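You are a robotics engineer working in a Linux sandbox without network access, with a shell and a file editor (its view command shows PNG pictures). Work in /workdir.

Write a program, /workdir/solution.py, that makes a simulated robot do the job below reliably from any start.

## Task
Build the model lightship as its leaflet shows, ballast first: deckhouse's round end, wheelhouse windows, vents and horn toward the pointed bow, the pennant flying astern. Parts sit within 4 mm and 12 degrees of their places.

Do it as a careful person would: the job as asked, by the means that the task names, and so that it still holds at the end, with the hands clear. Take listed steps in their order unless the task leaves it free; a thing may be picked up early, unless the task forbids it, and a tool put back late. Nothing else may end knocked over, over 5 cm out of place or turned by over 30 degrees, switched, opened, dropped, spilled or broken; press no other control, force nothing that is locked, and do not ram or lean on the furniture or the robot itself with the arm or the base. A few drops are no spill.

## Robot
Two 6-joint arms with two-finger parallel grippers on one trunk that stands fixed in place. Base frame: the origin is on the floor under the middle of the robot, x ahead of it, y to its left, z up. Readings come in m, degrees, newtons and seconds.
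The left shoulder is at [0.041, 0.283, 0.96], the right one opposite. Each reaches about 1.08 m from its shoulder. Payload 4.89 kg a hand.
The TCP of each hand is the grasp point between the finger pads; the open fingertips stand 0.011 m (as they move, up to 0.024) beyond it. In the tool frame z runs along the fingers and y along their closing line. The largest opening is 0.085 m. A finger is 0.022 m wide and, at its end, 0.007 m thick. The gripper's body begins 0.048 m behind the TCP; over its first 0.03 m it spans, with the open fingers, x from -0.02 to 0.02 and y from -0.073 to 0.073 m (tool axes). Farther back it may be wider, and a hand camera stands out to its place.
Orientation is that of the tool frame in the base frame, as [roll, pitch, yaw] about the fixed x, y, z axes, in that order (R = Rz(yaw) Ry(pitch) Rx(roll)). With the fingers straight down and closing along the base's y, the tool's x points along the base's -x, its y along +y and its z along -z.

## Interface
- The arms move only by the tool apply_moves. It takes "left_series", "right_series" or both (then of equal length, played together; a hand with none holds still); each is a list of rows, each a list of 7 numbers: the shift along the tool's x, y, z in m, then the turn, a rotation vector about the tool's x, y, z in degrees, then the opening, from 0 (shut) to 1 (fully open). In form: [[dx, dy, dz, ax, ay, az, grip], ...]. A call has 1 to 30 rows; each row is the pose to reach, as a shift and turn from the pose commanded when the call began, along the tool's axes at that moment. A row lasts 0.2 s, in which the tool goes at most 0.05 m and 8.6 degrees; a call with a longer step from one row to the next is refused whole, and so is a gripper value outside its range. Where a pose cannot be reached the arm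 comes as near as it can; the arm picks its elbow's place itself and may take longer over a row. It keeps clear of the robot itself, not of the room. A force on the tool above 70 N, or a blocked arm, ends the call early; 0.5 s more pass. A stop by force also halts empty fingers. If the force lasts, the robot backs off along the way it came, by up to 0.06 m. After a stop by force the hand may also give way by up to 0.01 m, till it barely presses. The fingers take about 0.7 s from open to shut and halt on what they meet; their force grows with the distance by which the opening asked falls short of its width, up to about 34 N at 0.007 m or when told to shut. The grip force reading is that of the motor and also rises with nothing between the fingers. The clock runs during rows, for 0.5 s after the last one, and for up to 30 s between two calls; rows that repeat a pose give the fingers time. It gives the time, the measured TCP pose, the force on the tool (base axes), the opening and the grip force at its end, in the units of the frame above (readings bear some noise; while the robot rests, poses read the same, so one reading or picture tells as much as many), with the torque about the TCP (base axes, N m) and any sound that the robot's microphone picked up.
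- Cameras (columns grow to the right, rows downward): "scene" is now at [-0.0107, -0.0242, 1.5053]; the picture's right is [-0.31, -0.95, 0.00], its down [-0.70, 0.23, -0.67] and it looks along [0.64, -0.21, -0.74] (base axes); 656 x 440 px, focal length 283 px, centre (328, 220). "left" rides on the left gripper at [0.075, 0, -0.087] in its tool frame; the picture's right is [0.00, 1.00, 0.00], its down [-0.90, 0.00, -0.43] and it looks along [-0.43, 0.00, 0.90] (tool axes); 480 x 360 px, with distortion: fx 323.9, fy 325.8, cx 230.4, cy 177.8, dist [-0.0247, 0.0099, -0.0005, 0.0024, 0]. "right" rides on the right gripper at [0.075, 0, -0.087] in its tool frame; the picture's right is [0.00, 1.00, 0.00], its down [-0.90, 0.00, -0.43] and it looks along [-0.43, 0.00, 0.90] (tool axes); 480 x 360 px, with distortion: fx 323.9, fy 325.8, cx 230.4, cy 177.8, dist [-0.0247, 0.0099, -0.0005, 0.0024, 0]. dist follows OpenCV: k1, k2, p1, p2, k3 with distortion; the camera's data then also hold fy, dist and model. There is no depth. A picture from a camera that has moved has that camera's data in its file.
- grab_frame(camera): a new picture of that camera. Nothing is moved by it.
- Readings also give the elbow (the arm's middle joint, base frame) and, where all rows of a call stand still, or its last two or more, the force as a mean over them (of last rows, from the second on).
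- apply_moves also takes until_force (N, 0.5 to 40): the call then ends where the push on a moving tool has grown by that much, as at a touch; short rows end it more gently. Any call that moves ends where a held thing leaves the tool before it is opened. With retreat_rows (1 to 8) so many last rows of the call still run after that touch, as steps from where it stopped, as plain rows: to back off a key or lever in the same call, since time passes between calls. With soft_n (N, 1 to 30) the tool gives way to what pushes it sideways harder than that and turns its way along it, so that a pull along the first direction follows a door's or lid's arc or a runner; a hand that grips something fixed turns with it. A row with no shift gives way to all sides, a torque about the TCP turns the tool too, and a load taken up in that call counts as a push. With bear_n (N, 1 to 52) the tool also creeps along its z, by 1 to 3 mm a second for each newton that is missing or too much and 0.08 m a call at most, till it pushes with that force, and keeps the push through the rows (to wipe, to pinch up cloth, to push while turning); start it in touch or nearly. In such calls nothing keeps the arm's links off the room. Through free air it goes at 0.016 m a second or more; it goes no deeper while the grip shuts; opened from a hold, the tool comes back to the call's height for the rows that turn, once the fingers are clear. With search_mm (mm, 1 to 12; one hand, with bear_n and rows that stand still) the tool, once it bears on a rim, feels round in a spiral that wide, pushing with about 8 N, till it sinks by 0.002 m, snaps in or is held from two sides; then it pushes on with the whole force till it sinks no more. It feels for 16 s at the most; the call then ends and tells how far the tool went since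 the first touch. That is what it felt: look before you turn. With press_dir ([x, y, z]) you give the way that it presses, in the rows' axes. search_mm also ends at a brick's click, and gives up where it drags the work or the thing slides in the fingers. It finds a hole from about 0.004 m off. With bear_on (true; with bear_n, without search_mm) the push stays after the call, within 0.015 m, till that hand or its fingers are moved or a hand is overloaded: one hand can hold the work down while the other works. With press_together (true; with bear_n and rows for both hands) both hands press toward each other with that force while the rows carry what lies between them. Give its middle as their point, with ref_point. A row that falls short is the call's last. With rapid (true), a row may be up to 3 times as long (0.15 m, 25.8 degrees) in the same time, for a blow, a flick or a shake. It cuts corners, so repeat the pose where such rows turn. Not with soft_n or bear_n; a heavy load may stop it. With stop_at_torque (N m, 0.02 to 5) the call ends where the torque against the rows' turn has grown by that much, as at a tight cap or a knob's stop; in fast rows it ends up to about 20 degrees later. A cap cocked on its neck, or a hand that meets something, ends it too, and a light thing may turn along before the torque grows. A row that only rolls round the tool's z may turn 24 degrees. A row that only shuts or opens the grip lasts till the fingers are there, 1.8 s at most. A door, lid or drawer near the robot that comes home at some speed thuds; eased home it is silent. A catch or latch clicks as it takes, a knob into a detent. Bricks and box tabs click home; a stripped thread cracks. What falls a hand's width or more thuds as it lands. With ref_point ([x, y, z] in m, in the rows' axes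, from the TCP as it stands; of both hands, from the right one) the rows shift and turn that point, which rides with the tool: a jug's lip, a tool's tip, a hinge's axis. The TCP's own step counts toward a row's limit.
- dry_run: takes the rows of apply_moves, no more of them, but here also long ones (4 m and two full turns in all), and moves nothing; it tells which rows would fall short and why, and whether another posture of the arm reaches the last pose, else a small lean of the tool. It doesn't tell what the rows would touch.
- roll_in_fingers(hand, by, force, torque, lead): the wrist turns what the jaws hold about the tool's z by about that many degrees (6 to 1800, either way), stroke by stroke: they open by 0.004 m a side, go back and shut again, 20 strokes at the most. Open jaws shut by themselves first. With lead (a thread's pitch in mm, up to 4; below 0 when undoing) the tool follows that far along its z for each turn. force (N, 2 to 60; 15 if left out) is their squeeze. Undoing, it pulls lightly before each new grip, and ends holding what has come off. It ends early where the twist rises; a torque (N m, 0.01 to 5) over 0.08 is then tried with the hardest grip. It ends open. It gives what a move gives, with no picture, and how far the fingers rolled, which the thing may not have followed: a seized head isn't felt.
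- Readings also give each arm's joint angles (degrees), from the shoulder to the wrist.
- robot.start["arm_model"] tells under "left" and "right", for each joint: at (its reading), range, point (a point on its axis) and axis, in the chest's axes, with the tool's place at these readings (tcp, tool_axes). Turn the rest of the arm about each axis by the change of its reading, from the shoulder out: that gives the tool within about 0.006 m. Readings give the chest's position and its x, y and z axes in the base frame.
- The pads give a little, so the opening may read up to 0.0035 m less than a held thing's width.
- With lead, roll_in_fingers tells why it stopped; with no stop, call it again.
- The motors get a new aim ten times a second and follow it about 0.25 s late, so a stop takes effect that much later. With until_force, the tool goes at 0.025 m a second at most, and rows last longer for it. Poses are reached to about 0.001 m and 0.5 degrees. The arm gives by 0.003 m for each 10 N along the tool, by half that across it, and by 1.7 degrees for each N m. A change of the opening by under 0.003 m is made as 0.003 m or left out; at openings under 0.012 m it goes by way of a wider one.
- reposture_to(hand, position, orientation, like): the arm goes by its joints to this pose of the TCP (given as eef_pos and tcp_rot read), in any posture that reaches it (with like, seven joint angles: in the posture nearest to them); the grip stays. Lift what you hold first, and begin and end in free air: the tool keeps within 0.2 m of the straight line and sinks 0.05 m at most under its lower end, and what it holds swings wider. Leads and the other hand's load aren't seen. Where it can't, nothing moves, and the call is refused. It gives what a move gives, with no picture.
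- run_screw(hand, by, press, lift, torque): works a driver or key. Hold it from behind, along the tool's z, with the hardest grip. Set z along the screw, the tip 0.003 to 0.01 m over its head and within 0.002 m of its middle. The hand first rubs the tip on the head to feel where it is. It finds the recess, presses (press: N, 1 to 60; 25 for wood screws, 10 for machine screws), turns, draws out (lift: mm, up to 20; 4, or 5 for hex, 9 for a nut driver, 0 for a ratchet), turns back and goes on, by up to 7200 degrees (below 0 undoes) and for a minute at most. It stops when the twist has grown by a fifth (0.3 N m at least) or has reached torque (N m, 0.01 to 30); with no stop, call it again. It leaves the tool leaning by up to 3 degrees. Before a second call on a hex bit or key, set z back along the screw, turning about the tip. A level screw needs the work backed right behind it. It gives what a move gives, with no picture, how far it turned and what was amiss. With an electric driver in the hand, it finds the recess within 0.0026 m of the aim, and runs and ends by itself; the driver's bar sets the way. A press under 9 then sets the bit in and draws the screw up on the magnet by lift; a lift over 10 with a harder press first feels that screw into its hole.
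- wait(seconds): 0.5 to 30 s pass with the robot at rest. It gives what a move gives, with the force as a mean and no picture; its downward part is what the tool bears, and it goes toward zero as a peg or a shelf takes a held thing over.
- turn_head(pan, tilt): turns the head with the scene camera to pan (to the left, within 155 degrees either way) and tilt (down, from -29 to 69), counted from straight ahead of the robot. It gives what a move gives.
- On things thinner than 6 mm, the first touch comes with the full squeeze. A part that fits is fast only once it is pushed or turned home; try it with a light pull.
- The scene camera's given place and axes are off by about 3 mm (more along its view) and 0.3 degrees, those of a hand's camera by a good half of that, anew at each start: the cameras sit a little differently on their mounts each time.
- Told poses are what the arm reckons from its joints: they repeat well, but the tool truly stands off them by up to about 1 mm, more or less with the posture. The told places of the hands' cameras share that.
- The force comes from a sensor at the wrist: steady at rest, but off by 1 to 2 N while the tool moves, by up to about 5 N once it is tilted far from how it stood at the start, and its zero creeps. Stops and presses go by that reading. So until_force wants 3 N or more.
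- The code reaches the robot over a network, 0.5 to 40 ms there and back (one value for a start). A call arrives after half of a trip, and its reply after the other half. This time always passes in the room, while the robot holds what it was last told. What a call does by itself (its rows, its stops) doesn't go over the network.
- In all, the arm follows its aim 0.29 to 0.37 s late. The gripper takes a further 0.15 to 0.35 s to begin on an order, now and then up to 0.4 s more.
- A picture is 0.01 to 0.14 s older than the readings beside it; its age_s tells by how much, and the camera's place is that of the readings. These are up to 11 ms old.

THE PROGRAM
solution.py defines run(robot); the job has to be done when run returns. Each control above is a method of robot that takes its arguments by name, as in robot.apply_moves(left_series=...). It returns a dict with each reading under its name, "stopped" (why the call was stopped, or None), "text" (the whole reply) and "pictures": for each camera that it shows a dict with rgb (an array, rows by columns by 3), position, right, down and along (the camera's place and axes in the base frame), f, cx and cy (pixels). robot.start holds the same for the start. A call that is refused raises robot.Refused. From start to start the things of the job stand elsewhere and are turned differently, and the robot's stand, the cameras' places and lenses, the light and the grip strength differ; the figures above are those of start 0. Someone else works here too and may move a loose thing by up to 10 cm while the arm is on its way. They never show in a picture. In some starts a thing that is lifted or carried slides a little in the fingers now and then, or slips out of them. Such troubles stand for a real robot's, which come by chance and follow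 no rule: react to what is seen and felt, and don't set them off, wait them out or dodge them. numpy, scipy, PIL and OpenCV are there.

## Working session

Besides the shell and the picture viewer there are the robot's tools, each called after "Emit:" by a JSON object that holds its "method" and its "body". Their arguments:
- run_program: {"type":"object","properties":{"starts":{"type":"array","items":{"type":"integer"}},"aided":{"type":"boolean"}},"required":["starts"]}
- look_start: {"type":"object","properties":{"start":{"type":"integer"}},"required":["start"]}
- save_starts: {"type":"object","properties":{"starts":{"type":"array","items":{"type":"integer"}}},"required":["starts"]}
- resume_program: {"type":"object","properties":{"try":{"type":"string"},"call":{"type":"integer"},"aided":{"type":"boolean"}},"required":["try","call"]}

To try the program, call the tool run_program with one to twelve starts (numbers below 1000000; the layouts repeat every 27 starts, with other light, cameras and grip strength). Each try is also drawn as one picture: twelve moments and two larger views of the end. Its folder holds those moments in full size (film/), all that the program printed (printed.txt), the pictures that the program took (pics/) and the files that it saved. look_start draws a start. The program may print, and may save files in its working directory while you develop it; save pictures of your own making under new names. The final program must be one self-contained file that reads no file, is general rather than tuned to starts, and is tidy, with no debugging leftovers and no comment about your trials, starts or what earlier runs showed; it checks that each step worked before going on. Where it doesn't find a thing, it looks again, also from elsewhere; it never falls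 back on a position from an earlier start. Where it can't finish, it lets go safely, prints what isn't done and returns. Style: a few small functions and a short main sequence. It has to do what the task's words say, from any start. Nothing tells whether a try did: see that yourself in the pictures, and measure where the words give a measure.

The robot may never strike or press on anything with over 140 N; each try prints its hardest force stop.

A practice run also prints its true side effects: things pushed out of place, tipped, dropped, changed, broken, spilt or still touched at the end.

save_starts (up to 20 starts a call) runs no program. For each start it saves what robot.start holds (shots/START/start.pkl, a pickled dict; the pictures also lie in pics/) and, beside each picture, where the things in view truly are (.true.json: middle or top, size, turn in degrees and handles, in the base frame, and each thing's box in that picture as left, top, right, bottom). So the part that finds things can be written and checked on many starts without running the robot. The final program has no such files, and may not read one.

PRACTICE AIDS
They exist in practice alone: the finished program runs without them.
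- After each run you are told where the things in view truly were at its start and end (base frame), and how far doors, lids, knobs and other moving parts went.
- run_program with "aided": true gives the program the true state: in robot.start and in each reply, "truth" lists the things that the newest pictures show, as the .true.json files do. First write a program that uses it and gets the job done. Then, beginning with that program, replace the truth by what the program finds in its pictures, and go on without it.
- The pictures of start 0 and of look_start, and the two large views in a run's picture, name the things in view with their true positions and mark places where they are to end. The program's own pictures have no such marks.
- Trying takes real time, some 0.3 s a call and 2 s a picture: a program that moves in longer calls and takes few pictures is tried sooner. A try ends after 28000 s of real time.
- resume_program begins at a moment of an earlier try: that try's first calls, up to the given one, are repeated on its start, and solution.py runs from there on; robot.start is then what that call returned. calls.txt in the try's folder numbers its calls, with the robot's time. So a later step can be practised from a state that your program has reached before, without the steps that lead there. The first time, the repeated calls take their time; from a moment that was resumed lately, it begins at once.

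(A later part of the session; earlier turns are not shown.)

```bash
cd /workdir && cat src/d_vision.py src/e_search.py
```

```text
# ---------------------------------------------------------------- pictures

class View:
    """A picture, freed of distortion, with its camera and the fingers that stand in it."""

    def __init__(self, picture, correction=np.eye(4), fingers=()):
        self.focal, self.centre = picture['f'], np.array([picture['cx'], picture['cy']])
        self.size = np.array(picture['rgb'].shape[1::-1])
        lens = np.array([[self.focal, 0, picture['cx']], [0, self.focal, picture['cy']], [0, 0, 1]])
        told = lens.copy()
        told[1, 1] = picture.get('fy', self.focal)
        maps = cv2.initUndistortRectifyMap(told, np.array(picture.get('dist', np.zeros(5)), float), None,
                                           lens, self.size.tolist(), cv2.CV_32FC1)
        self.image = sample(cv2.GaussianBlur(picture['rgb'].astype(np.float32), (0, 0), 0.6), np.dstack(maps[:2]))
        self.pose = camera_pose(picture) @ correction
        self.eye, self.fingers = self.pose[:3, 3], list(fingers)

    def within(self, frame):
        """The same view, told in another frame."""
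        view = copy(self)
        view.pose = inverse(frame) @ self.pose
        view.eye, view.fingers = view.pose[:3, 3], [(shape, inverse(frame) @ pose) for shape, pose in self.fingers]
        return view

    def local(self, points):
        return (points - self.eye) @ self.pose[:3, :3]

    def project(self, points):
        local = self.local(points)
        return local[..., :2] / np.maximum(local[..., 2:], 0.01) * self.focal + self.centre

    def rays(self, pixels):
        flat = (pixels - self.centre) / self.focal
        return unit(flat @ self.pose[:3, :2].T + self.pose[:3, 2])

    def shows(self, points, others=()):
        """Which points are in the picture and not behind a finger or another thing."""
        pixels = self.project(points)
        inside = np.all((pixels > 4) & (pixels < self.size - 5), -1)
        met, _ = cast(self.eye, unit(points - self.eye), self.fingers + list(others))
        return inside & (met > length(points - self.eye) - 1.5 * MM)


def camera_pose(picture):
    pose = shift(*picture['position'])
    pose[:3, :3] = Rotation.from_matrix(np.column_stack([picture[k] for k in ('right', 'down', 'along')])).as_matrix()
    return pose


def sample(image, pixels):
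    pixels = pixels.astype(np.float32)
    return cv2.remap(image, pixels[..., 0], pixels[..., 1], cv2.INTER_LINEAR, borderMode=cv2.BORDER_REPLICATE)


# ---------------------------------------------------------------- measuring by edges

class Edges:
    """A model's edges in one view, with the steps in colour that lie across each of them."""

    def __init__(self, view, shape, pose, reach, others):
        points, tangents, weights = shape.outline(moved(inverse(pose), view.eye))
        keep = view.shows(moved(pose, points), others)
        self.view, self.points, self.weights = view, points[keep], weights[keep]
        self.start = view.project(moved(pose, self.points))
        along = unit(view.project(moved(pose, self.points + 0.1 * MM * tangents[keep])) - self.start)
        self.normals = along[:, ::-1] * (1, -1)
        if not keep.any():
            return
        self.pixel = np.median(view.local(moved(pose, self.points))[:, 2]) / view.focal
        half = int(2 * reach / self.pixel) + 6
        steps = np.arange(-half, half + 1) / 2
        line = self.start[:, None] + steps[:, None] * self.normals[:, None]
        colours = sum(sample(view.image, line + k * along[:, None]) for k in (-1, 0, 1)) / 3
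        slope = length(colours[:, 4:] - colours[:, :-4])
        before, here, after = slope[:, :-2], slope[:, 1:-1], slope[:, 2:]
        peak = (here > before) & (here >= after)
        self.offsets = steps[3:-3] + peak * (after - before) / np.maximum(8 * here - 4 * (before + after), 1e-6)
        contrast = here / (colours[:, 3:-3].mean(2) + 40)
        self.strengths = peak * contrast ** 2 / (contrast ** 2 + 0.15 ** 2) * (1 + np.minimum(contrast, 1)) / 2

    def match(self, pose, spread):
        """How far each edge lies from the steps near it (pixels), and how well they back it."""
        at = np.sum((self.view.project(moved(pose, self.points)) - self.start) * self.normals, 1)
        gaps = self.offsets - at[:, None]
        shares = self.strengths * np.exp(-0.5 * (gaps / max(spread / self.pixel, 0.8)) ** 2)
        total = shares.sum(1) + 0.1
        return (shares * gaps).sum(1) / (total - 0.1 + 1e-9), 1 - 0.1 / total

    def rates(self, pose, pivot):
        """How many pixels each edge moves across itself for a shift or turn of the model."""
        points = moved(pose, self.points)
        local = self.view.local(points)
        depthwise = -np.sum(self.normals * local[:, :2], 1, keepdims=True) / local[:, 2:]
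        rate = np.hstack([self.normals, depthwise]) * self.view.focal / local[:, 2:] @ self.view.pose[:3, :3].T
        return np.hstack([rate, np.cross(points - pivot, rate)])


def fit(shape, pose, views, slack, others=(), spreads=(2, 1, 0.5, 0.3), frame=None):
    """Moves a model onto the edges in the views; returns its pose and the share of edges found.

    slack tells how far it may be off the given pose: mm along and degrees about the axes of
    the frame, or else the base's axes through the model's middle.
    """
    frame = shift(*moved(pose, shape.middle)) if frame is None else frame
    first, anchor, axes = pose, moved(inverse(pose), frame[:3, 3]), np.kron(np.eye(2), frame[:3, :3])
    stiffness = axes @ np.diag((np.array(slack) * np.repeat([MM, np.pi / 180], 3)) ** -2.0) @ axes.T
    for spread in np.array(spreads) * MM:
        seen = [e for e in (Edges(view, shape, pose, 2.5 * spread, others) for view in views) if len(e.points)]
        for _ in range(6):
            pivot = moved(pose, anchor)
            drift = np.append(pivot - frame[:3, 3], rotation_vector(pose @ inverse(first)))
            normal, pull, found, total = stiffness.copy(), -stiffness @ drift, 0, 1e-9
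            for edges in seen:
                gaps, backing = edges.match(pose, spread)
                rates = edges.rates(pose, pivot)
                weighted = rates.T * edges.weights * backing * min(1, 50 / edges.weights.sum())
                normal, pull = normal + weighted @ rates, pull + weighted @ gaps
                found, total = found + edges.weights @ backing, total + edges.weights.sum()
            pose = nudged(pose, np.linalg.solve(normal, pull), pivot)
    return pose, found / total


# ---------------------------------------------------------------- finding by colour

PLAUSIBLE, SURE = 0.74, 0.89
BACKGROUNDS = {'mat': ['mat', 'shade'], 'wood': ['wood', 'peg'], 'green': ['green'], 'table': ['wood', 'floor', 'cloth']}


def colour_odds(image, mat_colour):
    """The log likelihood of each material in the palette, at every pixel."""
    tone = np.log((image + 6) / (mat_colour + 6)) @ np.array([[0, 1, 0], [1, -1, -1], [0, 0, 1]])
    odds = []
    for mean, spread, (a, b, c) in PALETTE.values():
        whiten = np.linalg.cholesky(np.linalg.inv(np.outer(spread, spread) * [[1, a, b], [a, 1, c], [b, c, 1]]))
        odds.append(np.log(np.diag(whiten).prod()) - 4.5 * np.log1p(np.sum(((tone - mean) @ whiten) ** 2, -1) / 6))
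    return np.array(odds, np.float32)


class Sight:
    """A view at half size, and how much its colours speak for something more than the bare board."""

    def __init__(self, view, board, mat_colour):
        self.view, image = view, view.image[::2, ::2]
        self.rays = view.rays(grid(np.arange(0, view.size[0], 2), np.arange(0, view.size[1], 2)))
        self.bare = [a.reshape(image.shape[:2]) for a in cast(view.eye, self.rays, board + view.fingers)]
        mat = self.bare[1] == MATERIALS.index('mat')
        self.mat_colour = np.median(image[mat], 0) if mat.mean() > 0.1 else mat_colour
        self.colours = colour_odds(image, self.mat_colour)
        self.layers = {}
        self.expect([])

    def expect(self, things):
        """Takes these things as known, so that their pixels speak for nothing else."""
        depth, seen = (a.copy() for a in self.bare)
        for shape, pose in things:
            key = shape, pose.tobytes()
            if key not in self.layers:
                met, what = cast(self.view.eye, self.rays, [(shape, pose)])
                self.layers[key] = np.flatnonzero(what >= 0), met[what >= 0], what[what >= 0]
            at, met, what = self.layers[key]
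            first = met < depth.flat[at]
            depth.flat[at[first]], seen.flat[at[first]] = met[first], what[first]
        background, plain = np.full(seen.shape, -np.inf, np.float32), np.zeros(seen.shape, bool)
        for name, looks in BACKGROUNDS.items():
            here = seen == MATERIALS.index(name)
            odds = self.colours[[MATERIALS.index(look) for look in looks]].max(0)
            background, plain = np.where(grown(here), np.maximum(background, odds), background), plain | here
        background = np.where(grown(~plain), self.colours.max(0), background)
        self.odds = np.pad(self.colours - background, ((0, 0), (1, 1), (1, 1)))
        self.depth = np.pad(depth, 1)

    def cells(self, pixels):
        at = np.clip(np.rint(pixels / 2).astype(int) + 1, 0, np.array(self.depth.shape[::-1]) - 1)
        return at[..., 1], at[..., 0]

    def promise(self, shape, points):
        """The share of the shape's colours that is found around each point, and whether it is in sight."""
        at, spread = self.cells(self.view.project(points)), 0.5 * shape.radius
        shows = self.depth[at] > length(points - self.view.eye)
        pixels = spread * self.view.focal / 2 / max(self.view.eye[2] - points[:, 2].min(), 0.15)
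        best, found = self.odds.max(0), np.zeros(len(points))
        for material in np.flatnonzero(shape.areas):
            marks = np.float32(self.odds[material] > np.maximum(best - 1, 1))
            area = cv2.GaussianBlur(marks, (0, 0), pixels)[at] * 2 * np.pi * spread ** 2
            found += shape.areas[material] * np.tanh(area / shape.areas[material])
        return found / shape.areas.sum(), shows

    def weigh(self, shape, pose, shifts):
        """For each shift of the shape: the evidence for it, the area that shows, and its whole area (mm2)."""
        view, centre = self.view, moved(pose, shape.middle)
        spacing = max(2 * MM, shape.radius / 25)
        steps = np.arange(-shape.radius, shape.radius, spacing) * view.focal / max(view.local(centre)[2], 0.05)
        pixels = view.project(centre) + 1.1 * grid(steps, steps)
        distance, material = cast(view.eye, view.rays(pixels), [(shape, pose)])
        hit, area = material >= 0, (1.1 * spacing / MM) ** 2
        rows, columns = self.cells(pixels[hit] + (view.project(centre + shifts) - view.project(centre))[:, None])
        farther = length(centre + shifts - view.eye) - length(centre - view.eye)
        shows = self.depth[rows, columns] > distance[hit] + farther[:, None] - 4 * MM
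        evidence = (np.clip(self.odds[material[hit], rows, columns], -3, 3) * shows).sum(1)
        return area * np.array([evidence, shows.sum(1), np.full(len(shifts), hit.sum() + 1e-6)])


def grown(mask):
    return cv2.dilate(mask.astype(np.uint8), np.ones((3, 3))) > 0


def weigh(sights, shape, pose, shifts=np.zeros((1, 3))):
    """For each shift: the evidence for the shape in an average view, and that for each mm2 of it."""
    evidence, shown, whole = np.array([s.weigh(shape, pose, shifts) for s in sights]).transpose(1, 0, 2)
    return evidence.sum(0) / ((shown / whole).sum(0) + 0.3), evidence.sum(0) / (shown.sum(0) + 0.1 * whole.mean(0))


@dataclass
class Match:
    """A fitted pose, with how well the colours (-3 to 3) and the edges (0 to 1) agree."""
    pose: np.ndarray
    evidence: float
    colours: float
    edges: float

    @property
    def rank(self):
        return self.evidence * self.edges ** 2

    @property
    def quality(self):
        """A large part is told by its colours, even where its edges are faint."""
        return (self.edges + 0.1 * self.colours + 0.15 * (self.evidence > 3500)) * (self.colours > 0.4)


def best_match(matches):
    return max((m for m in matches if m and m.quality > PLAUSIBLE), key=lambda m: m.rank, default=None)


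def match(shape, pose, sights, others, slack, spreads=(2, 1, 0.5, 0.3)):
    pose, edges = fit(shape, pose, [s.view for s in sights], slack, others, spreads)
    evidence, colours = weigh(sights, shape, pose)
    return Match(pose, evidence[0], colours[0], edges)


def likely_spots(shape, sights, ground):
    """The places on the ground where the shape's colours gather most, best first."""
    gathered, shown = np.array([s.promise(shape, ground + min(0.5 * shape.radius, 20 * MM) * UP) for s in sights]).transpose(1, 0, 2)
    promise = (gathered * shown).sum(0) / (shown.sum(0) + 0.3)
    while promise.max() > 0.05:
        spot = ground[promise.argmax()]
        promise[length(ground - spot) < max(shape.radius, 25 * MM)] = 0
        yield spot


def standing(shape, turned, spot):
    """The pose in which the turned shape stands on the spot."""
    middle, lowest = moved(turned, shape.middle), moved(turned, shape.corners)[:, 2].min()
    return shift(*(spot - (middle[0], middle[1], lowest))) @ turned


def guesses(kind, spot, sights):
    """The poses around a spot that the colours back best."""
    shape, found = kind.shape, []
    steps = np.linspace(-1, 1, 15) * max(20 * MM, 0.45 * shape.radius)
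    shifts = grid(steps, steps, [0])
    for rest in kind.rests:
        span = 360 if rest[2, 2] < 0.99 else 360 / kind.symmetry if kind.symmetry else 1
        for yaw in np.arange(0, span, 10 if shape.radius > 0.05 else 18):
            pose = standing(shape, turn('z', yaw) @ rest, spot)
            evidence, _ = weigh(sights, shape, pose, shifts)
            found.append((evidence.max(), shift(*shifts[evidence.argmax()]) @ pose))
    found.sort(key=lambda guess: -guess[0])
    return [pose for evidence, pose in found[:8] if evidence > max(0, 0.6 * found[0][0])]


def best_sights(sights, shape, centre, least=0.3):
    """The sights that show most of a thing at that place."""
    around = centre + 0.5 * shape.radius * grid((-1, 0, 1), (-1, 0, 1), (0, 1))
    shares = [np.mean(s.depth[s.cells(s.view.project(around))] > length(around - s.view.eye)) for s in sights]
    order = np.argsort([-share / length(centre - s.view.eye) for share, s in zip(shares, sights)])
    return [sights[i] for i in order[:3] if shares[i] > least]
```

```bash
cd /workdir && cat src/f_bench.py src/g_kinematics.py src/h_hand.py
```

```text
# ---------------------------------------------------------------- where things are

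MAT_HEIGHT = 0.746


def find_board(view):
    """Finds the board by the hull's red side in a picture from the head; returns its pose and the fit."""
    red, green, blue = view.image.transpose(2, 0, 1) + 6
    redness = np.clip(np.log(red * blue / green ** 2) + np.log(red / green) - 0.5, 0, 1)
    shifts, found = grid(np.arange(0.5, 1.1, 0.008), np.arange(-0.5, 0.5, 0.008), [MAT_HEIGHT]), []
    side = np.array([(x, -0.98 * y, 62) for x, y in DECK_OUTLINE if y >= 0]) * MM
    side = np.vstack([np.linspace(*pair, 3) for pair in zip(side[side[:, 0].argsort()], side[side[:, 0].argsort()][1:])])
    for yaw in range(-150, -29, 3):
        points = shifts[:, None] + moved(turn('z', yaw), side)
        on, over, under = (sample(redness, view.project(points + rise * UP)).mean(1) for rise in (0, 0.045, -0.06))
        score = on - (over + under) / 2
        found.append((score.max(), shift(*shifts[score.argmax()]) @ turn('z', yaw)))
    rough = max(found, key=lambda guess: guess[0])[1]
    fits = [fit(WHOLE_BOARD, rough @ shift(x, y), [view], (20, 20, 2, 0.1, 0.1, 3), spreads=(10, 6, 4, 3))
            for x, y in product((-0.02, 0, 0.02), (-0.01, 0.01))]
    return max(fits, key=lambda result: result[1])


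@dataclass(eq=False)
class Part:
    """One part of the kit. It has no pose while it is lost or in a hand.

    offered: whether it has been brought to its seat yet, with or without success.
    """
    kind: Kind
    host: 'Part'
    seat: np.ndarray
    pose: np.ndarray = None
    last_seen: np.ndarray = None
    seated: bool = False
    held: bool = False
    offered: bool = False

    @property
    def centre(self):
        return moved(self.pose, self.kind.shape.middle)


class Bench:
    """What is known of the board and the parts."""

    def __init__(self):
        self.board, self.parts = None, []
        for kind, host, x, z in STEPS:
            self.parts.append(Part(kind, None if host is None else self.parts[host], shift(x * MM, 0, z * MM)))

    def goal(self, part):
        return (part.host.pose if part.host else self.board) @ part.seat

    def judge(self, part):
        """Notes whether a part that has just been measured sits in its place."""
        goal = self.goal(part)
        off = inverse(goal) @ part.pose
        span = 360 / (part.kind.symmetry or 360)
        twist = (heading(off[:3, 0]) + span / 2) % span - span / 2
        part.seated = (length(off[:2, 3]) < 3 * MM and -5 * MM < off[2, 3] < 2.5 * MM
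                       and angle(off[:3, 2], UP) < 7 and abs(twist) < 8)
        if part.seated:
            part.pose = goal @ shift(*off[:2, 3]) @ turn('z', twist)
        return part.seated

    def fixtures(self):
        return [(shape, self.board) for shape in BOARD_PIECES]

    def placed(self, *left_out):
        return [(p.kind.shape, p.pose) for p in self.parts if p.pose is not None and p not in left_out]

    def things(self, *left_out):
        return self.fixtures() + self.placed(*left_out)

    def loose(self):
        """The parts that are still to be seated, the largest first."""
        return sorted((p for p in self.parts if not p.seated and not p.held), key=lambda p: -p.kind.shape.areas.sum())

    def rack_seats(self, kind):
        return [self.board @ shift(x * MM, RACK_LINE * MM, RACK_TOP * MM) @ turn('z', yaw)
                for x, long, wide, kinds in RACK_SOCKETS if kind in kinds
                for yaw in range(0, 360 // kind.symmetry if kind.symmetry else 1, 90 if long == wide else 180)]

    def ground(self, centre=None, reach=0.13):
        """Points on the tops where a part can lie: around a centre, or anywhere."""
        points = moved(self.board, grid(np.arange(-540, 541, 5), np.arange(-250, 230, 5), [0]) * MM)
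        if centre is not None:
            points = points[length((points - centre)[:, :2]) < reach]
        eye = self.board[:3, 3] + 20 * UP
        tops = self.fixtures() + [(p.kind.shape, p.pose) for p in self.parts if p.seated and p.kind is DECKHOUSE]
        return eye + unit(points - eye) * cast(eye, unit(points - eye), tops)[0][:, None]

    def move_board(self, pose):
        for part in self.parts:
            if part.pose is not None:
                part.pose = pose @ inverse(self.board) @ part.pose
        self.board = pose

    def measure_board(self, views, slack, spreads):
        pose, edges = fit(LANDMARKS, self.board, views, slack, self.things()[3:], spreads, self.board)
        self.move_board(pose)
        return edges

    def prefer_forward(self, part):
        """Of like parts, the first to be seated is the one that lies nearest to the bow."""
        for twin in self.parts:
            if twin.kind is part.kind and not twin.seated and twin.pose is not None:
                if part.pose is None or (twin.centre - part.centre) @ self.board[:3, 0] > 0:
                    part.pose, twin.pose = twin.pose, part.pose

    def search(self, part, sights, ground):
        """The best match for the part in a socket or on the ground, among what isn't known as something else."""
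        shape, others, best = part.kind.shape, self.things(part)[2:], None
        if part.offered and (near := best_sights(sights, shape, moved(self.goal(part), shape.middle))):
            best = best_match(match(shape, shift(z=z) @ self.goal(part), near, others, (2, 2, 2, 4, 4, 4)) for z in (0, 7 * MM))
        for spot in islice(likely_spots(shape, sights, ground), 4):
            if (best is None or best.quality < SURE) and (near := best_sights(sights, shape, spot + 0.015 * UP)):
                racked = [seat for seat in self.rack_seats(part.kind) if length((seat[:3, 3] - spot)[:2]) < 0.06]
                best = best_match([best, *(match(shape, pose, near, others, (4, 4, 3, 8, 8, 12))
                                           for pose in racked + guesses(part.kind, spot, near))])
        if best and part.kind is BALLAST and best.pose[2, 2] < 0:
            best.pose = best.pose @ shift(z=shape.high[2]) @ turn('x', 180)
        return best

    def measure(self, part, sights, thoroughly):
        """Measures a loose part anew if these sights show it; it is lost if it is gone from there."""
        shape, near = part.kind.shape, self.sights_of(part, sights, 0.3 if thoroughly else 0.7)
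        if not near:
            return
        found = match(shape, part.pose, near, self.things(part)[2:], (3, 3, 3, 6, 6, 8))
        if thoroughly or weigh(near, shape, part.pose)[1][0] < 0.4:
            found = best_match([found, self.search(part, near, self.ground(part.centre))])
            part.last_seen, part.pose = part.centre, found.pose if found else None
        elif found.quality > SURE and len(near) > 1:
            part.pose = found.pose

    def update(self, sights, wanted=None):
        """Checks the loose parts that these sights show, and looks in them for lost ones."""
        for part in self.loose():
            if part.pose is not None:
                self.measure(part, sights, part is wanted)
        for least in (SURE, PLAUSIBLE):
            for part in self.loose():
                if part.pose is None:
                    for sight in sights:
                        sight.expect(self.placed())
                    found = self.search(part, sights, self.ground())
                    part.pose = found.pose if found and found.quality > least else None

    def sights_of(self, part, sights, least=0.3):
        for sight in sights:
            sight.expect(self.placed(part))
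        return best_sights(sights, part.kind.shape, part.centre, least)


# ---------------------------------------------------------------- arms

SHOULDER = np.array([0.06, 0.42, 0.96])
UPPER_ARM, FOREARM, WRIST_ASIDE, WRIST_LINK, HAND = 0.425, 0.392, 0.134, 0.1, 0.242
JOINT_RANGE = np.array([[-70, -30, 14, 25, 28, -172], [80, 100, 148, 215, 152, 172]])
MAX_OPENING = 0.085
DOWN = turn('y', 180)


def solve_joints(sign, pose):
    """Joint angles for a tool pose, elbow up; sign is 1 for the left arm, -1 for the right."""
    x, y, z = pose[:3, :3].T
    wrist = pose[:3, 3] - HAND * z - SHOULDER * (1, sign, 1)
    aside = np.arcsin(min(1, WRIST_ASIDE / np.hypot(*wrist[:2])))
    pan = np.arctan2(wrist[1], wrist[0]) + sign * aside
    out, across = np.array([[np.cos(pan), np.sin(pan), 0], [-np.sin(pan), np.cos(pan), 0]])
    link = unit(np.cross(z, across))
    ahead, above = (wrist - WRIST_LINK * link) @ out, wrist[2] - WRIST_LINK * link[2]
    bend = (ahead ** 2 + above ** 2 - UPPER_ARM ** 2 - FOREARM ** 2) / (2 * UPPER_ARM * FOREARM)
    elbow = np.arccos(np.clip(bend, -1, 1))
    lift = np.arctan2(ahead, above) - np.arctan2(FOREARM * np.sin(elbow), UPPER_ARM + FOREARM * bend)
    pitch = lift + elbow + np.arctan2(link[2], link @ out)
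    swing = np.arccos(np.clip(-sign * z @ across, -1, 1))
    return np.degrees([-sign * pan, lift, elbow, pitch, swing, sign * np.arctan2(-y @ link, -x @ link)])


def arm_chain(sign, joints):
    """The tool pose, and points along the arm from the elbow to the wrist."""
    pan, lift, elbow, pitch, swing, roll = np.radians(joints)
    out = np.array([np.cos(pan), -sign * np.sin(pan), 0])
    up = np.array([0, 0, 1.0])
    across = np.cross(up, out)
    upper, fore, link = (np.sin(a) * out + np.cos(a) * up
                         for a in (lift, lift + elbow, lift + elbow - pitch + np.pi / 2))
    first = SHOULDER * (1, sign, 1) + UPPER_ARM * upper
    second = first + FOREARM * fore
    third = second - sign * WRIST_ASIDE * across
    wrist = third + WRIST_LINK * link
    z = np.sin(swing) * np.cross(across, link) - sign * np.cos(swing) * across
    x = -np.cos(roll) * link + sign * np.sin(roll) * np.cross(z, link)
    pose = shift(*(wrist + HAND * z))
    pose[:3, :3] = np.column_stack([x, np.cross(z, x), z])
    return pose, np.vstack([np.linspace(first, second, 5), third, wrist, wrist + 0.06 * z])


def in_range(joints):
    return bool(np.all((JOINT_RANGE[0] <= joints) & (joints <= JOINT_RANGE[1])))


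# ---------------------------------------------------------------- room for the hand

PLAY = 3 * MM       # between each open finger and a part
BACK_OFF = 0.06     # the straight way to and from a grasp
HOVER = 0.02        # of a part over its seat, and over the ground when it is lifted
HAND_EYE = np.array([0.075, 0, -0.087])


def fingertip(width):
    """How far the fingertips stand beyond the TCP at that opening."""
    return np.sqrt((57.1 * MM) ** 2 - (width / 2 - 4.9 * MM) ** 2) - 31.5 * MM


@cache
def hand_boxes(width, play=0.0):
    """Low and high corners of boxes around one half (y > 0) of the hand, its finger first."""
    inner, outer, tip = width / 2 / MM, (width / 2 + play) / MM, fingertip(width) / MM
    return MM * np.array([
        [(-11, inner, tip - 60), (11, outer + 7, tip)], [(-8, inner, tip - 60), (8, outer + 14.5, tip - 7)],
        [(-19.5, inner, -60), (19.5, outer + 18, tip - 37)], [(-14, inner, -60), (14, outer + 32, tip - 40)],
        [(-14, inner, -60), (14, outer / 2 + 50, tip - 50)], [(-22, 0, -150), (22, 64 + outer / 4, -47)],
        [(-40, 0, -150), (40, 40, -72)], [(-58, 0, -150), (97, 24, -76)]])


@cache
def hand_corners(width, play=0.0):
    corners = np.array([corner for ends in hand_boxes(width, play) for corner in product(*ends.T)])
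    return np.vstack([corners, corners * (1, -1, 1)])


@cache
def finger_shape(width):
    return Shape([box('black', *(ends * (1, side, 1) / MM).T) for ends in hand_boxes(width)[:4] for side in (1, -1)], 20)


def gap_to_boxes(points, boxes, most):
    """The least distance of points in the tool's frame from the hand's boxes."""
    points = np.column_stack([points[:, 0], np.abs(points[:, 1]), points[:, 2]])
    points = points[np.all((points > boxes.min((0, 1)) - most) & (points < boxes.max((0, 1)) + most), 1)]
    return length(np.maximum(np.maximum(boxes[:, :1] - points, points - boxes[:, 1:]), 0)).min(initial=most)


class Obstacles:
    """Things to keep clear of. Gaps are told up to the most that is asked for."""

    def __init__(self, things):
        self.things = [(shape, inverse(pose)) for shape, pose in things]
        self.skin = np.vstack([moved(pose, shape.skin) for shape, pose in things])

    def gap(self, points, most):
        for shape, into in self.things:
            local = moved(into, points)
            near = np.all((local > shape.low - most) & (local < shape.high + most), 1)
            if near.any():
                most = min(most, shape.distance(local[near]).min())
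        return most

    def hand_gap(self, tool, width, play, most):
        most = gap_to_boxes(moved(inverse(tool), self.skin), hand_boxes(width, play), most)
        return self.gap(moved(tool, hand_corners(width, play)), most) if most > 0 else 0

    def arm_gap(self, sign, joints, most):
        return self.gap(arm_chain(sign, joints)[1], most + 0.055) - 0.055
```

```bash
cd /workdir && cat src/i_plan.py src/j_arm.py
```

```text
# ---------------------------------------------------------------- choosing a grasp

@dataclass
class Grasp:
    """The tool's pose and the pinched point in a part's frame, and the part's width there."""
    pose: np.ndarray
    centre: np.ndarray
    width: float
    cost: float


@dataclass
class Plan:
    """One arm's way to take a part from source to goal."""
    sign: int
    grasp: Grasp
    source: np.ndarray
    goal: np.ndarray
    cost: float


@cache
def grasps(kind):
    """The ways to hold a part without touching it but with the pads."""
    shape, found = kind.shape, []
    foot = shape.corners[shape.corners[:, 2] < shape.low[2] + 0.1 * MM] + 5 * MM * UP
    for rank, (centre, axis, width) in enumerate(kind.grips):
        centre, width = np.array(centre) * MM, width * MM
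        spins = range(0, 180, 15) if axis == 'r' and kind.symmetry else [90 * (axis == 'x')]
        for spin, lean, flip in product(spins, range(0, 360, 15), (0, 180)):
            way = shift(*centre) @ turn('xz', (90 * (axis == 'z'), spin)) @ turn('zy', (flip, lean))
            for (depth, shallow), aside in product(((13, 0), (8, 0.6), (5, 2), (3, 5)), (0, -4, 4, -7, 7)):
                pose = way @ shift(aside * MM, 0, depth * MM - fingertip(width))
                if gap_to_boxes(moved(inverse(pose), shape.skin), hand_boxes(width + 2 * MM, PLAY), MM) > 0:
                    eye = moved(pose, HAND_EYE)
                    blind = kind.rolls and np.all(shape.cast(eye, unit(foot - eye))[0] < length(foot - eye) - 3 * MM)
                    found.append(Grasp(pose, centre, width, 0.8 * min(rank, 3) + shallow + 0.04 * aside ** 2 + 5 * blind))
    return found


def distrust(kind, failed):
    """Makes a grasp that has failed, and those like it, less welcome."""
    for grasp in grasps(kind):
        if grasp.width == failed.width and angle(grasp.pose[:3, 2], failed.pose[:3, 2]) < 20:
            grasp.cost *= 1.3
    failed.cost += 0.5


def look_alikes(kind, pose):
    """The poses in which the part looks as it does in this one."""
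    return np.array([pose @ turn('z', a) for a in range(0, 360, 360 // kind.symmetry if kind.symmetry else 15)])


def awkwardness(tools):
    """A cost for tool poses: of leaning, of rolling the fingers, and of having the camera underneath."""
    lean, roll = angle(tools[..., :3, 2], -UP), np.abs(tools[..., 2, 1])
    cost = (lean / 35) ** 2 + 6 * roll ** 2 + 0.6 * np.maximum(-tools[..., 2, 0], 0)
    return np.where((lean < 80) & (roll < 0.8), cost, np.inf)


def levelled(tool, width):
    """The tool with its fingers level, if they nearly are; shutting then sets the part straight."""
    slope = np.cross(UP, tool[:3, 1]) * tool[2, 1] * (abs(tool[2, 1]) < 0.2)
    return nudged(tool, np.append(np.zeros(3), slope), moved(tool, (fingertip(width) - 4 * MM) * UP))


def tool_way(kind, tool):
    """The tool at a part, raised with it, and backed off from it."""
    return [tool, shift(z=kind.depth * MM + HOVER) @ tool, tool @ shift(z=-BACK_OFF)]


class Station:
    """A pose where a part is to be taken or left, and what each grasp costs there."""

    def __init__(self, kind, pose, obstacles):
        self.kind, self.poses, self.obstacles, self.known = kind, look_alikes(kind, pose), obstacles, {}
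        self.tools = self.poses @ np.array([grasp.pose for grasp in grasps(kind)])[:, None]
        self.awkward = awkwardness(self.tools)

    def cost(self, sign, index):
        """The cost of that grasp for that arm, and the look-alike pose that suits it best."""
        if (sign, index) not in self.known:
            best, pose = np.inf, None
            for k in self.awkward[index].argsort():
                if self.awkward[index, k] < min(best, self.awkward[index].min() + 5):
                    cost = self.awkward[index, k] + self.trouble(sign, self.tools[index, k], grasps(self.kind)[index].width)
                    best, pose = (cost, self.poses[k]) if cost < best else (best, pose)
            self.known[sign, index] = best, pose
        return self.known[sign, index]

    def trouble(self, sign, tool, width):
        """A cost for working at this tool pose: of stretching, of twisting and of little room."""
        way = tool_way(self.kind, levelled(tool, width))
        joints = np.array([solve_joints(sign, pose) for pose in way])
        margin, gap = np.minimum(joints - JOINT_RANGE[0], JOINT_RANGE[1] - joints).min(), 5 * MM
        if margin < 2:
            return np.inf
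        for pose in [*way, *(between(way[0], end, 0.5) for end in way[1:])]:
            gap = self.obstacles.hand_gap(pose, width, PLAY, gap)
            if gap < 1.2 * MM:
                return np.inf
        if self.obstacles.arm_gap(sign, joints[0], 0.02) < 0.01:
            return np.inf
        return 3 / margin + (joints[0, 5] / 200) ** 2 + 0.25 * (5 - gap / MM) ** 2


def plan_move(source, goal, limit):
    """The best plan from one station to another that costs less than the limit, or None."""
    options, best = grasps(source.kind), None
    least = np.array([grasp.cost for grasp in options]) + source.awkward.min(1) + goal.awkward.min(1)
    for index, sign in product(least.argsort(), (1, -1)):
        if least[index] > limit - 0.3:
            break
        cost, start = source.cost(sign, index)
        if cost + options[index].cost + goal.awkward[index].min() < limit:
            more, end = goal.cost(sign, index)
            if cost + more + options[index].cost < limit:
                limit = cost + more + options[index].cost
                best = Plan(sign, options[index], start, end, limit)
    return best


def free_spots(bench, obstacles):
    """Roomy places on the mat, near both arms."""
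    points = moved(bench.board, grid(np.arange(-380, 381, 10), np.arange(-175, 100, 10), [15]) * MM)
    room = np.min([shape.distance(moved(into, points)) for shape, into in obstacles.things[2:]], 0)
    reach = np.max([length((points - SHOULDER * (1, sign, 1))[:, :2]) for sign in (1, -1)], 0)
    merit = np.minimum(room, 0.06) - 0.3 * np.maximum(reach - 0.83, 0) - (room < 0.03)
    for _ in range(3):
        spot = points[merit.argmax()]
        merit[length(points - spot) < 0.1] = -np.inf
        yield spot - 15 * MM * UP


def stops(bench, part, obstacles):
    """Where a part can be left to take it anew: in a free socket of the racks, or on the mat."""
    kind, others = part.kind, Obstacles(bench.placed(part) + bench.fixtures()[3:])
    rests = [] if kind in (HORN, MAST) else [np.eye(4)]
    if part.pose[2, 2] < -0.3:
        rests += [rest for rest in kind.rests[1:] if rest[2, 2] > -0.3]
    elif part.pose[2, 2] < 0.9:
        rests.append(tipped(part.pose[2, :3]))
    on_mat = [standing(kind.shape, turn('z', yaw) @ rest, spot)
              for spot in free_spots(bench, obstacles) for rest in rests for yaw in range(0, 360, 45)]
    return [pose for pose in bench.rack_seats(kind) + on_mat if others.gap(moved(pose, kind.shape.skin), 0.01) > 4 * MM]


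def plan_detour(source, goal, halts):
    """The first of three moves that lead to the goal, or else any move that sets the part more upright."""
    lasts = [halt for halt in halts if plan_move(goal, halt, 12)]
    firsts = [(halt, plan) for halt in halts if (plan := plan_move(source, halt, 22))]
    firsts.sort(key=lambda first: first[1].cost - 20 * first[0].poses[0, 2, 2])
    for halt, plan in firsts:
        if any(plan_move(halt, last, 17) for last in lasts):
            return plan
    return next((plan for _, plan in firsts if length((plan.goal - plan.source)[:3, 3]) > 0.05), None)


def plan_step(bench, part):
    """The next move for a part, and whether that seats it. It may take a stop on the way."""
    obstacles = Obstacles(bench.things(part))
    source, goal = (Station(part.kind, pose, obstacles) for pose in (part.pose, bench.goal(part)))
    direct = best = plan_move(source, goal, 14)
    limit = direct.cost - 2 if direct else 20
    halts = [Station(part.kind, pose, obstacles) for pose in stops(bench, part, obstacles)] if limit > 6 else []
    for halt in halts:
        first = plan_move(source, halt, limit)
        second = first and plan_move(goal, halt, limit)
        if second:
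            best, limit = first, max(first.cost, second.cost) - 1
    return best or plan_detour(source, goal, halts), direct is not None and best is direct


# ---------------------------------------------------------------- moving an arm

class Mishap(Exception):
    """A step didn't go as it should."""


def pad(material, faces, side):
    corner = [(6.13 + 4.8 * np.cos(a), 6.77 + 4.8 * np.sin(a)) for a in np.radians([0, 30, 60, 90])]
    return material, np.array([(sign * x, side * y, z) for x, z in corner + [(10.93, -25.75)]
                               for sign in (1, -1) for y in faces])


OPEN_PADS = Shape([pad(material, faces, side) for side in (1, -1)
                   for material, faces in (('black', (42.54, 44.06)), ('other', (44.06, 49.13)))])


def camera_correction(picture, tool):
    """How a hand's camera sits off its told place, from where the open fingers show in its picture."""
    view = View(picture)
    fits = [fit(OPEN_PADS, tool @ shift(x * MM, 0, z * MM), [view], (4, 4, 4, 0.2, 0.2, 0.2), spreads=(2, 1, 0.4))
            for x, z in product((-1.5, 1.5), (-2, 2))]
    return inverse(view.pose) @ tool @ inverse(max(fits, key=lambda result: result[1])[0]) @ view.pose


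def paced(curve, speed=1.0):
    """Poses along a curve (a function of 0 to 1), a row apart, easing in and out."""
    shares = np.linspace(0, 1, 25)
    poses = np.array([curve(share) for share in shares])
    steps = inverse(poses[:-1]) @ poses[1:]
    effort = np.cumsum([0, *np.maximum(length(steps[:, :3, 3]) / 0.044, length(rotation_vector(steps)) / 0.13)]) / speed
    count = np.arange(1, int(effort[-1] + 3.6))
    rates = np.minimum(1, 0.4 * np.minimum(count, count[::-1]))
    return [curve(share) for share in np.interp(np.cumsum(rates) / rates.sum() * effort[-1], effort, shares)]


def straight(a, b, speed=1.0):
    return paced(lambda share: between(a, b, share), speed) if np.abs(a - b).max() > 1e-6 else []


@dataclass
class Load:
    """What a hand holds: its pose in the tool's frame, and where it was taken."""
    kind: Kind
    pose: np.ndarray
    grasp: Grasp
    source: np.ndarray

    def measure(self, views):
        """Measures how the part sits in the fingers, where it may have shifted, slid down or swung.

        One camera can hardly tell distances, so each of these is tried with little slack.
        """
        pinch, found = moved(self.pose, self.grasp.centre), []
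        for x, z, swing, doubt in ((0, 0, 0, 0), (-2.5, 0, 0, 0.03), (2.5, 0, 0, 0.05), (0, 2.5, 0, 0.04),
                                   (0, 5, 0, 0.04), (0, 8, 0, 0.05), (0, 0, 0.12, 0.05), (0, 0, -0.12, 0.05)):
            start = nudged(self.pose, np.array([x * MM, 0, z * MM, 0, swing, 0]), pinch)
            slack = (0.2 if z else 0.5, 0.3, 1 if z else 0.15, 2 if self.kind.rolls else 0.7, 0.6, 0.7)
            pose, edges = fit(self.kind.shape, start, views, slack, spreads=(1, 0.6, 0.3), frame=shift(*pinch))
            found.append((edges - doubt, pose))
        edges, pose = max(found, key=lambda result: result[0])
        if edges < 0.4:
            raise Mishap('it is askew in the fingers')
        self.pose = pose


class Arm:
    """One arm with its camera."""

    def __init__(self, robot, side):
        self.robot, self.side, self.sign = robot, side, 1 if side == 'left' else -1
        self.opening, self.load, self.mat_colour = MAX_OPENING, None, np.array([105.0, 105.0, 85.0])
        self.read(robot.start)
        picture = robot.start['pictures'][side]
        self.correction = camera_correction(picture, self.pose)
        self.mount = inverse(self.pose) @ camera_pose(picture) @ self.correction
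        self.parking = shift(0.35, 0.55 * self.sign, 1.1) @ DOWN

    def read(self, reply):
        self.pose = shift(*reply[f'{self.side}_eef_pos']) @ turn('xyz', reply[f'{self.side}_tcp_rot'])
        self.width, self.stopped = reply[f'{self.side}_grip_width'], reply.get('stopped')

    def settle(self):
        self.read(self.robot.wait(seconds=0.5))

    def view(self):
        self.settle()
        picture = self.robot.grab_frame(camera=self.side)['pictures'][self.side]
        return View(picture, self.correction, [(finger_shape(round(self.width, 3)), self.pose)])

    def sight(self, view, bench):
        sight = Sight(view, bench.fixtures(), self.mat_colour)
        self.mat_colour = sight.mat_colour
        return sight

    def follow(self, poses, **options):
        """Goes through the poses, a row each, until something stops it."""
        for first in range(0, len(poses), 20):
            steps = inverse(self.pose) @ np.array(poses[first:first + 20])
            rows = np.column_stack([steps[:, :3, 3], np.degrees(rotation_vector(steps)),
                                    np.full(len(steps), self.opening / MAX_OPENING)])
            self.read(self.robot.apply_moves(**{f'{self.side}_series': rows.tolist()}, **options))
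            if self.stopped:
                return

    def go(self, poses, **options):
        """Goes through the poses, where nothing should stop it."""
        self.follow(poses, **options)
        if poses and (self.stopped or length(self.pose[:3, 3] - poses[-1][:3, 3]) > 8 * MM):
            raise Mishap(f'the {self.side} arm stopped short: {self.stopped}')

    def slide(self, pose, speed=0.6, **options):
        self.go(straight(self.pose, pose, speed), **options)

    def grip(self, opening):
        self.opening = min(opening, MAX_OPENING)
        self.follow([self.pose])

    def reaches(self, pose):
        return in_range(solve_joints(self.sign, pose))

    def outline(self, pose):
        """Points on the hand and on its load."""
        points = [hand_corners(round(max(self.width, self.opening), 3))]
        return moved(pose, np.vstack(points + ([moved(self.load.pose, self.load.kind.shape.skin)] if self.load else [])))

    def gap(self, pose, obstacles, opening=0.0):
        most = obstacles.hand_gap(pose, round(max(self.width, self.opening, opening), 3), 0.0, 0.02)
        most = obstacles.gap(self.outline(pose), most) if self.load else most
        return obstacles.arm_gap(self.sign, solve_joints(self.sign, pose), most)

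    def holds(self):
        return self.load is not None and self.width > self.load.grasp.width - 5 * MM

    def raised(self, pose, height):
        """The pose with all of the hand above a height."""
        return shift(z=max(0, height - self.outline(pose)[:, 2].min())) @ pose

    def drawn_in(self, pose):
        """The pose, nearer to the shoulder if the reach demands it."""
        inward = unit((SHOULDER * (1, self.sign, 1) - pose[:3, 3]) * (1, 1, 0))
        return next(filter(self.reaches, (shift(*(inward * step)) @ pose for step in np.arange(0, 0.3, 0.02))), pose)

    def route(self, goal, obstacles, height):
        """How much room a way over that height lacks, its way up, and its way on to the goal."""
        ends = [self.drawn_in(self.raised(pose, height)) for pose in (self.pose, goal)]
        first, last = (solve_joints(self.sign, pose) for pose in ends)
        over = paced(lambda share: self.raised(arm_chain(self.sign, first + share * (last - first))[0], height))
        lack = 0.015 - min(self.gap(pose, obstacles) for pose in over)
        for low, high in zip((self.pose, goal), ends):
            gaps = [self.gap(between(low, high, share), obstacles) for share in np.linspace(0, 1, 8)]
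            lack = max(lack, min(gaps[0], 0.008) - MM - min(gaps))
        return lack, straight(self.pose, ends[0]), over + straight(ends[1], goal)

    def travel(self, goal, obstacles, opening=None):
        """Goes to the goal over everything on the table. The fingers move only once the hand is up."""
        before, after = self.opening, self.opening if opening is None else min(opening, MAX_OPENING)
        self.opening, routes = after, []
        for height in MAT_HEIGHT + np.array([0.09, 0.13, 0.17, 0.21, 0.25, 0.32]):
            routes.append(self.route(goal, obstacles, height))
            if routes[-1][0] <= 0:
                break
        _, up, onward = min(routes, key=lambda route: route[0])
        if after > before:
            self.opening = before
            self.go(up)
            self.opening, up = after, []
        self.go(up + onward)

    def viewpoints(self, target, distance, things, obstacles, size=0.012):
        """Tool poses from which the camera sees the target, each with a cost; the cheapest first."""
        around, joints, found = target + size * grid((-1, 0, 1), (-1, 0, 1), [0]), solve_joints(self.sign, self.pose), []
        for heading_, elevation in product(range(0, 360, 30), (85, 72, 60, 48)):
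            for further in (0, 0.04, 0.08):
                camera = shift(*target) @ turn('xz', (-90 - elevation, heading_)) @ turn('z', 180) @ shift(z=-distance - further)
                tool = camera @ inverse(self.mount)
                if self.reaches(tool) and self.outline(tool)[:, 2].min() > MAT_HEIGHT + 0.09 and self.gap(tool, obstacles, MAX_OPENING) > 0.018:
                    eye = camera[:3, 3]
                    hidden = np.mean(cast(eye, unit(around - eye), things)[0] < length(around - eye))
                    way = np.abs(solve_joints(self.sign, tool) - joints).max()
                    found.append((6 * hidden + way / 100 + 10 * further + abs(elevation - 68) / 60, tool))
                    break
        return sorted(found, key=lambda viewpoint: viewpoint[0])
```

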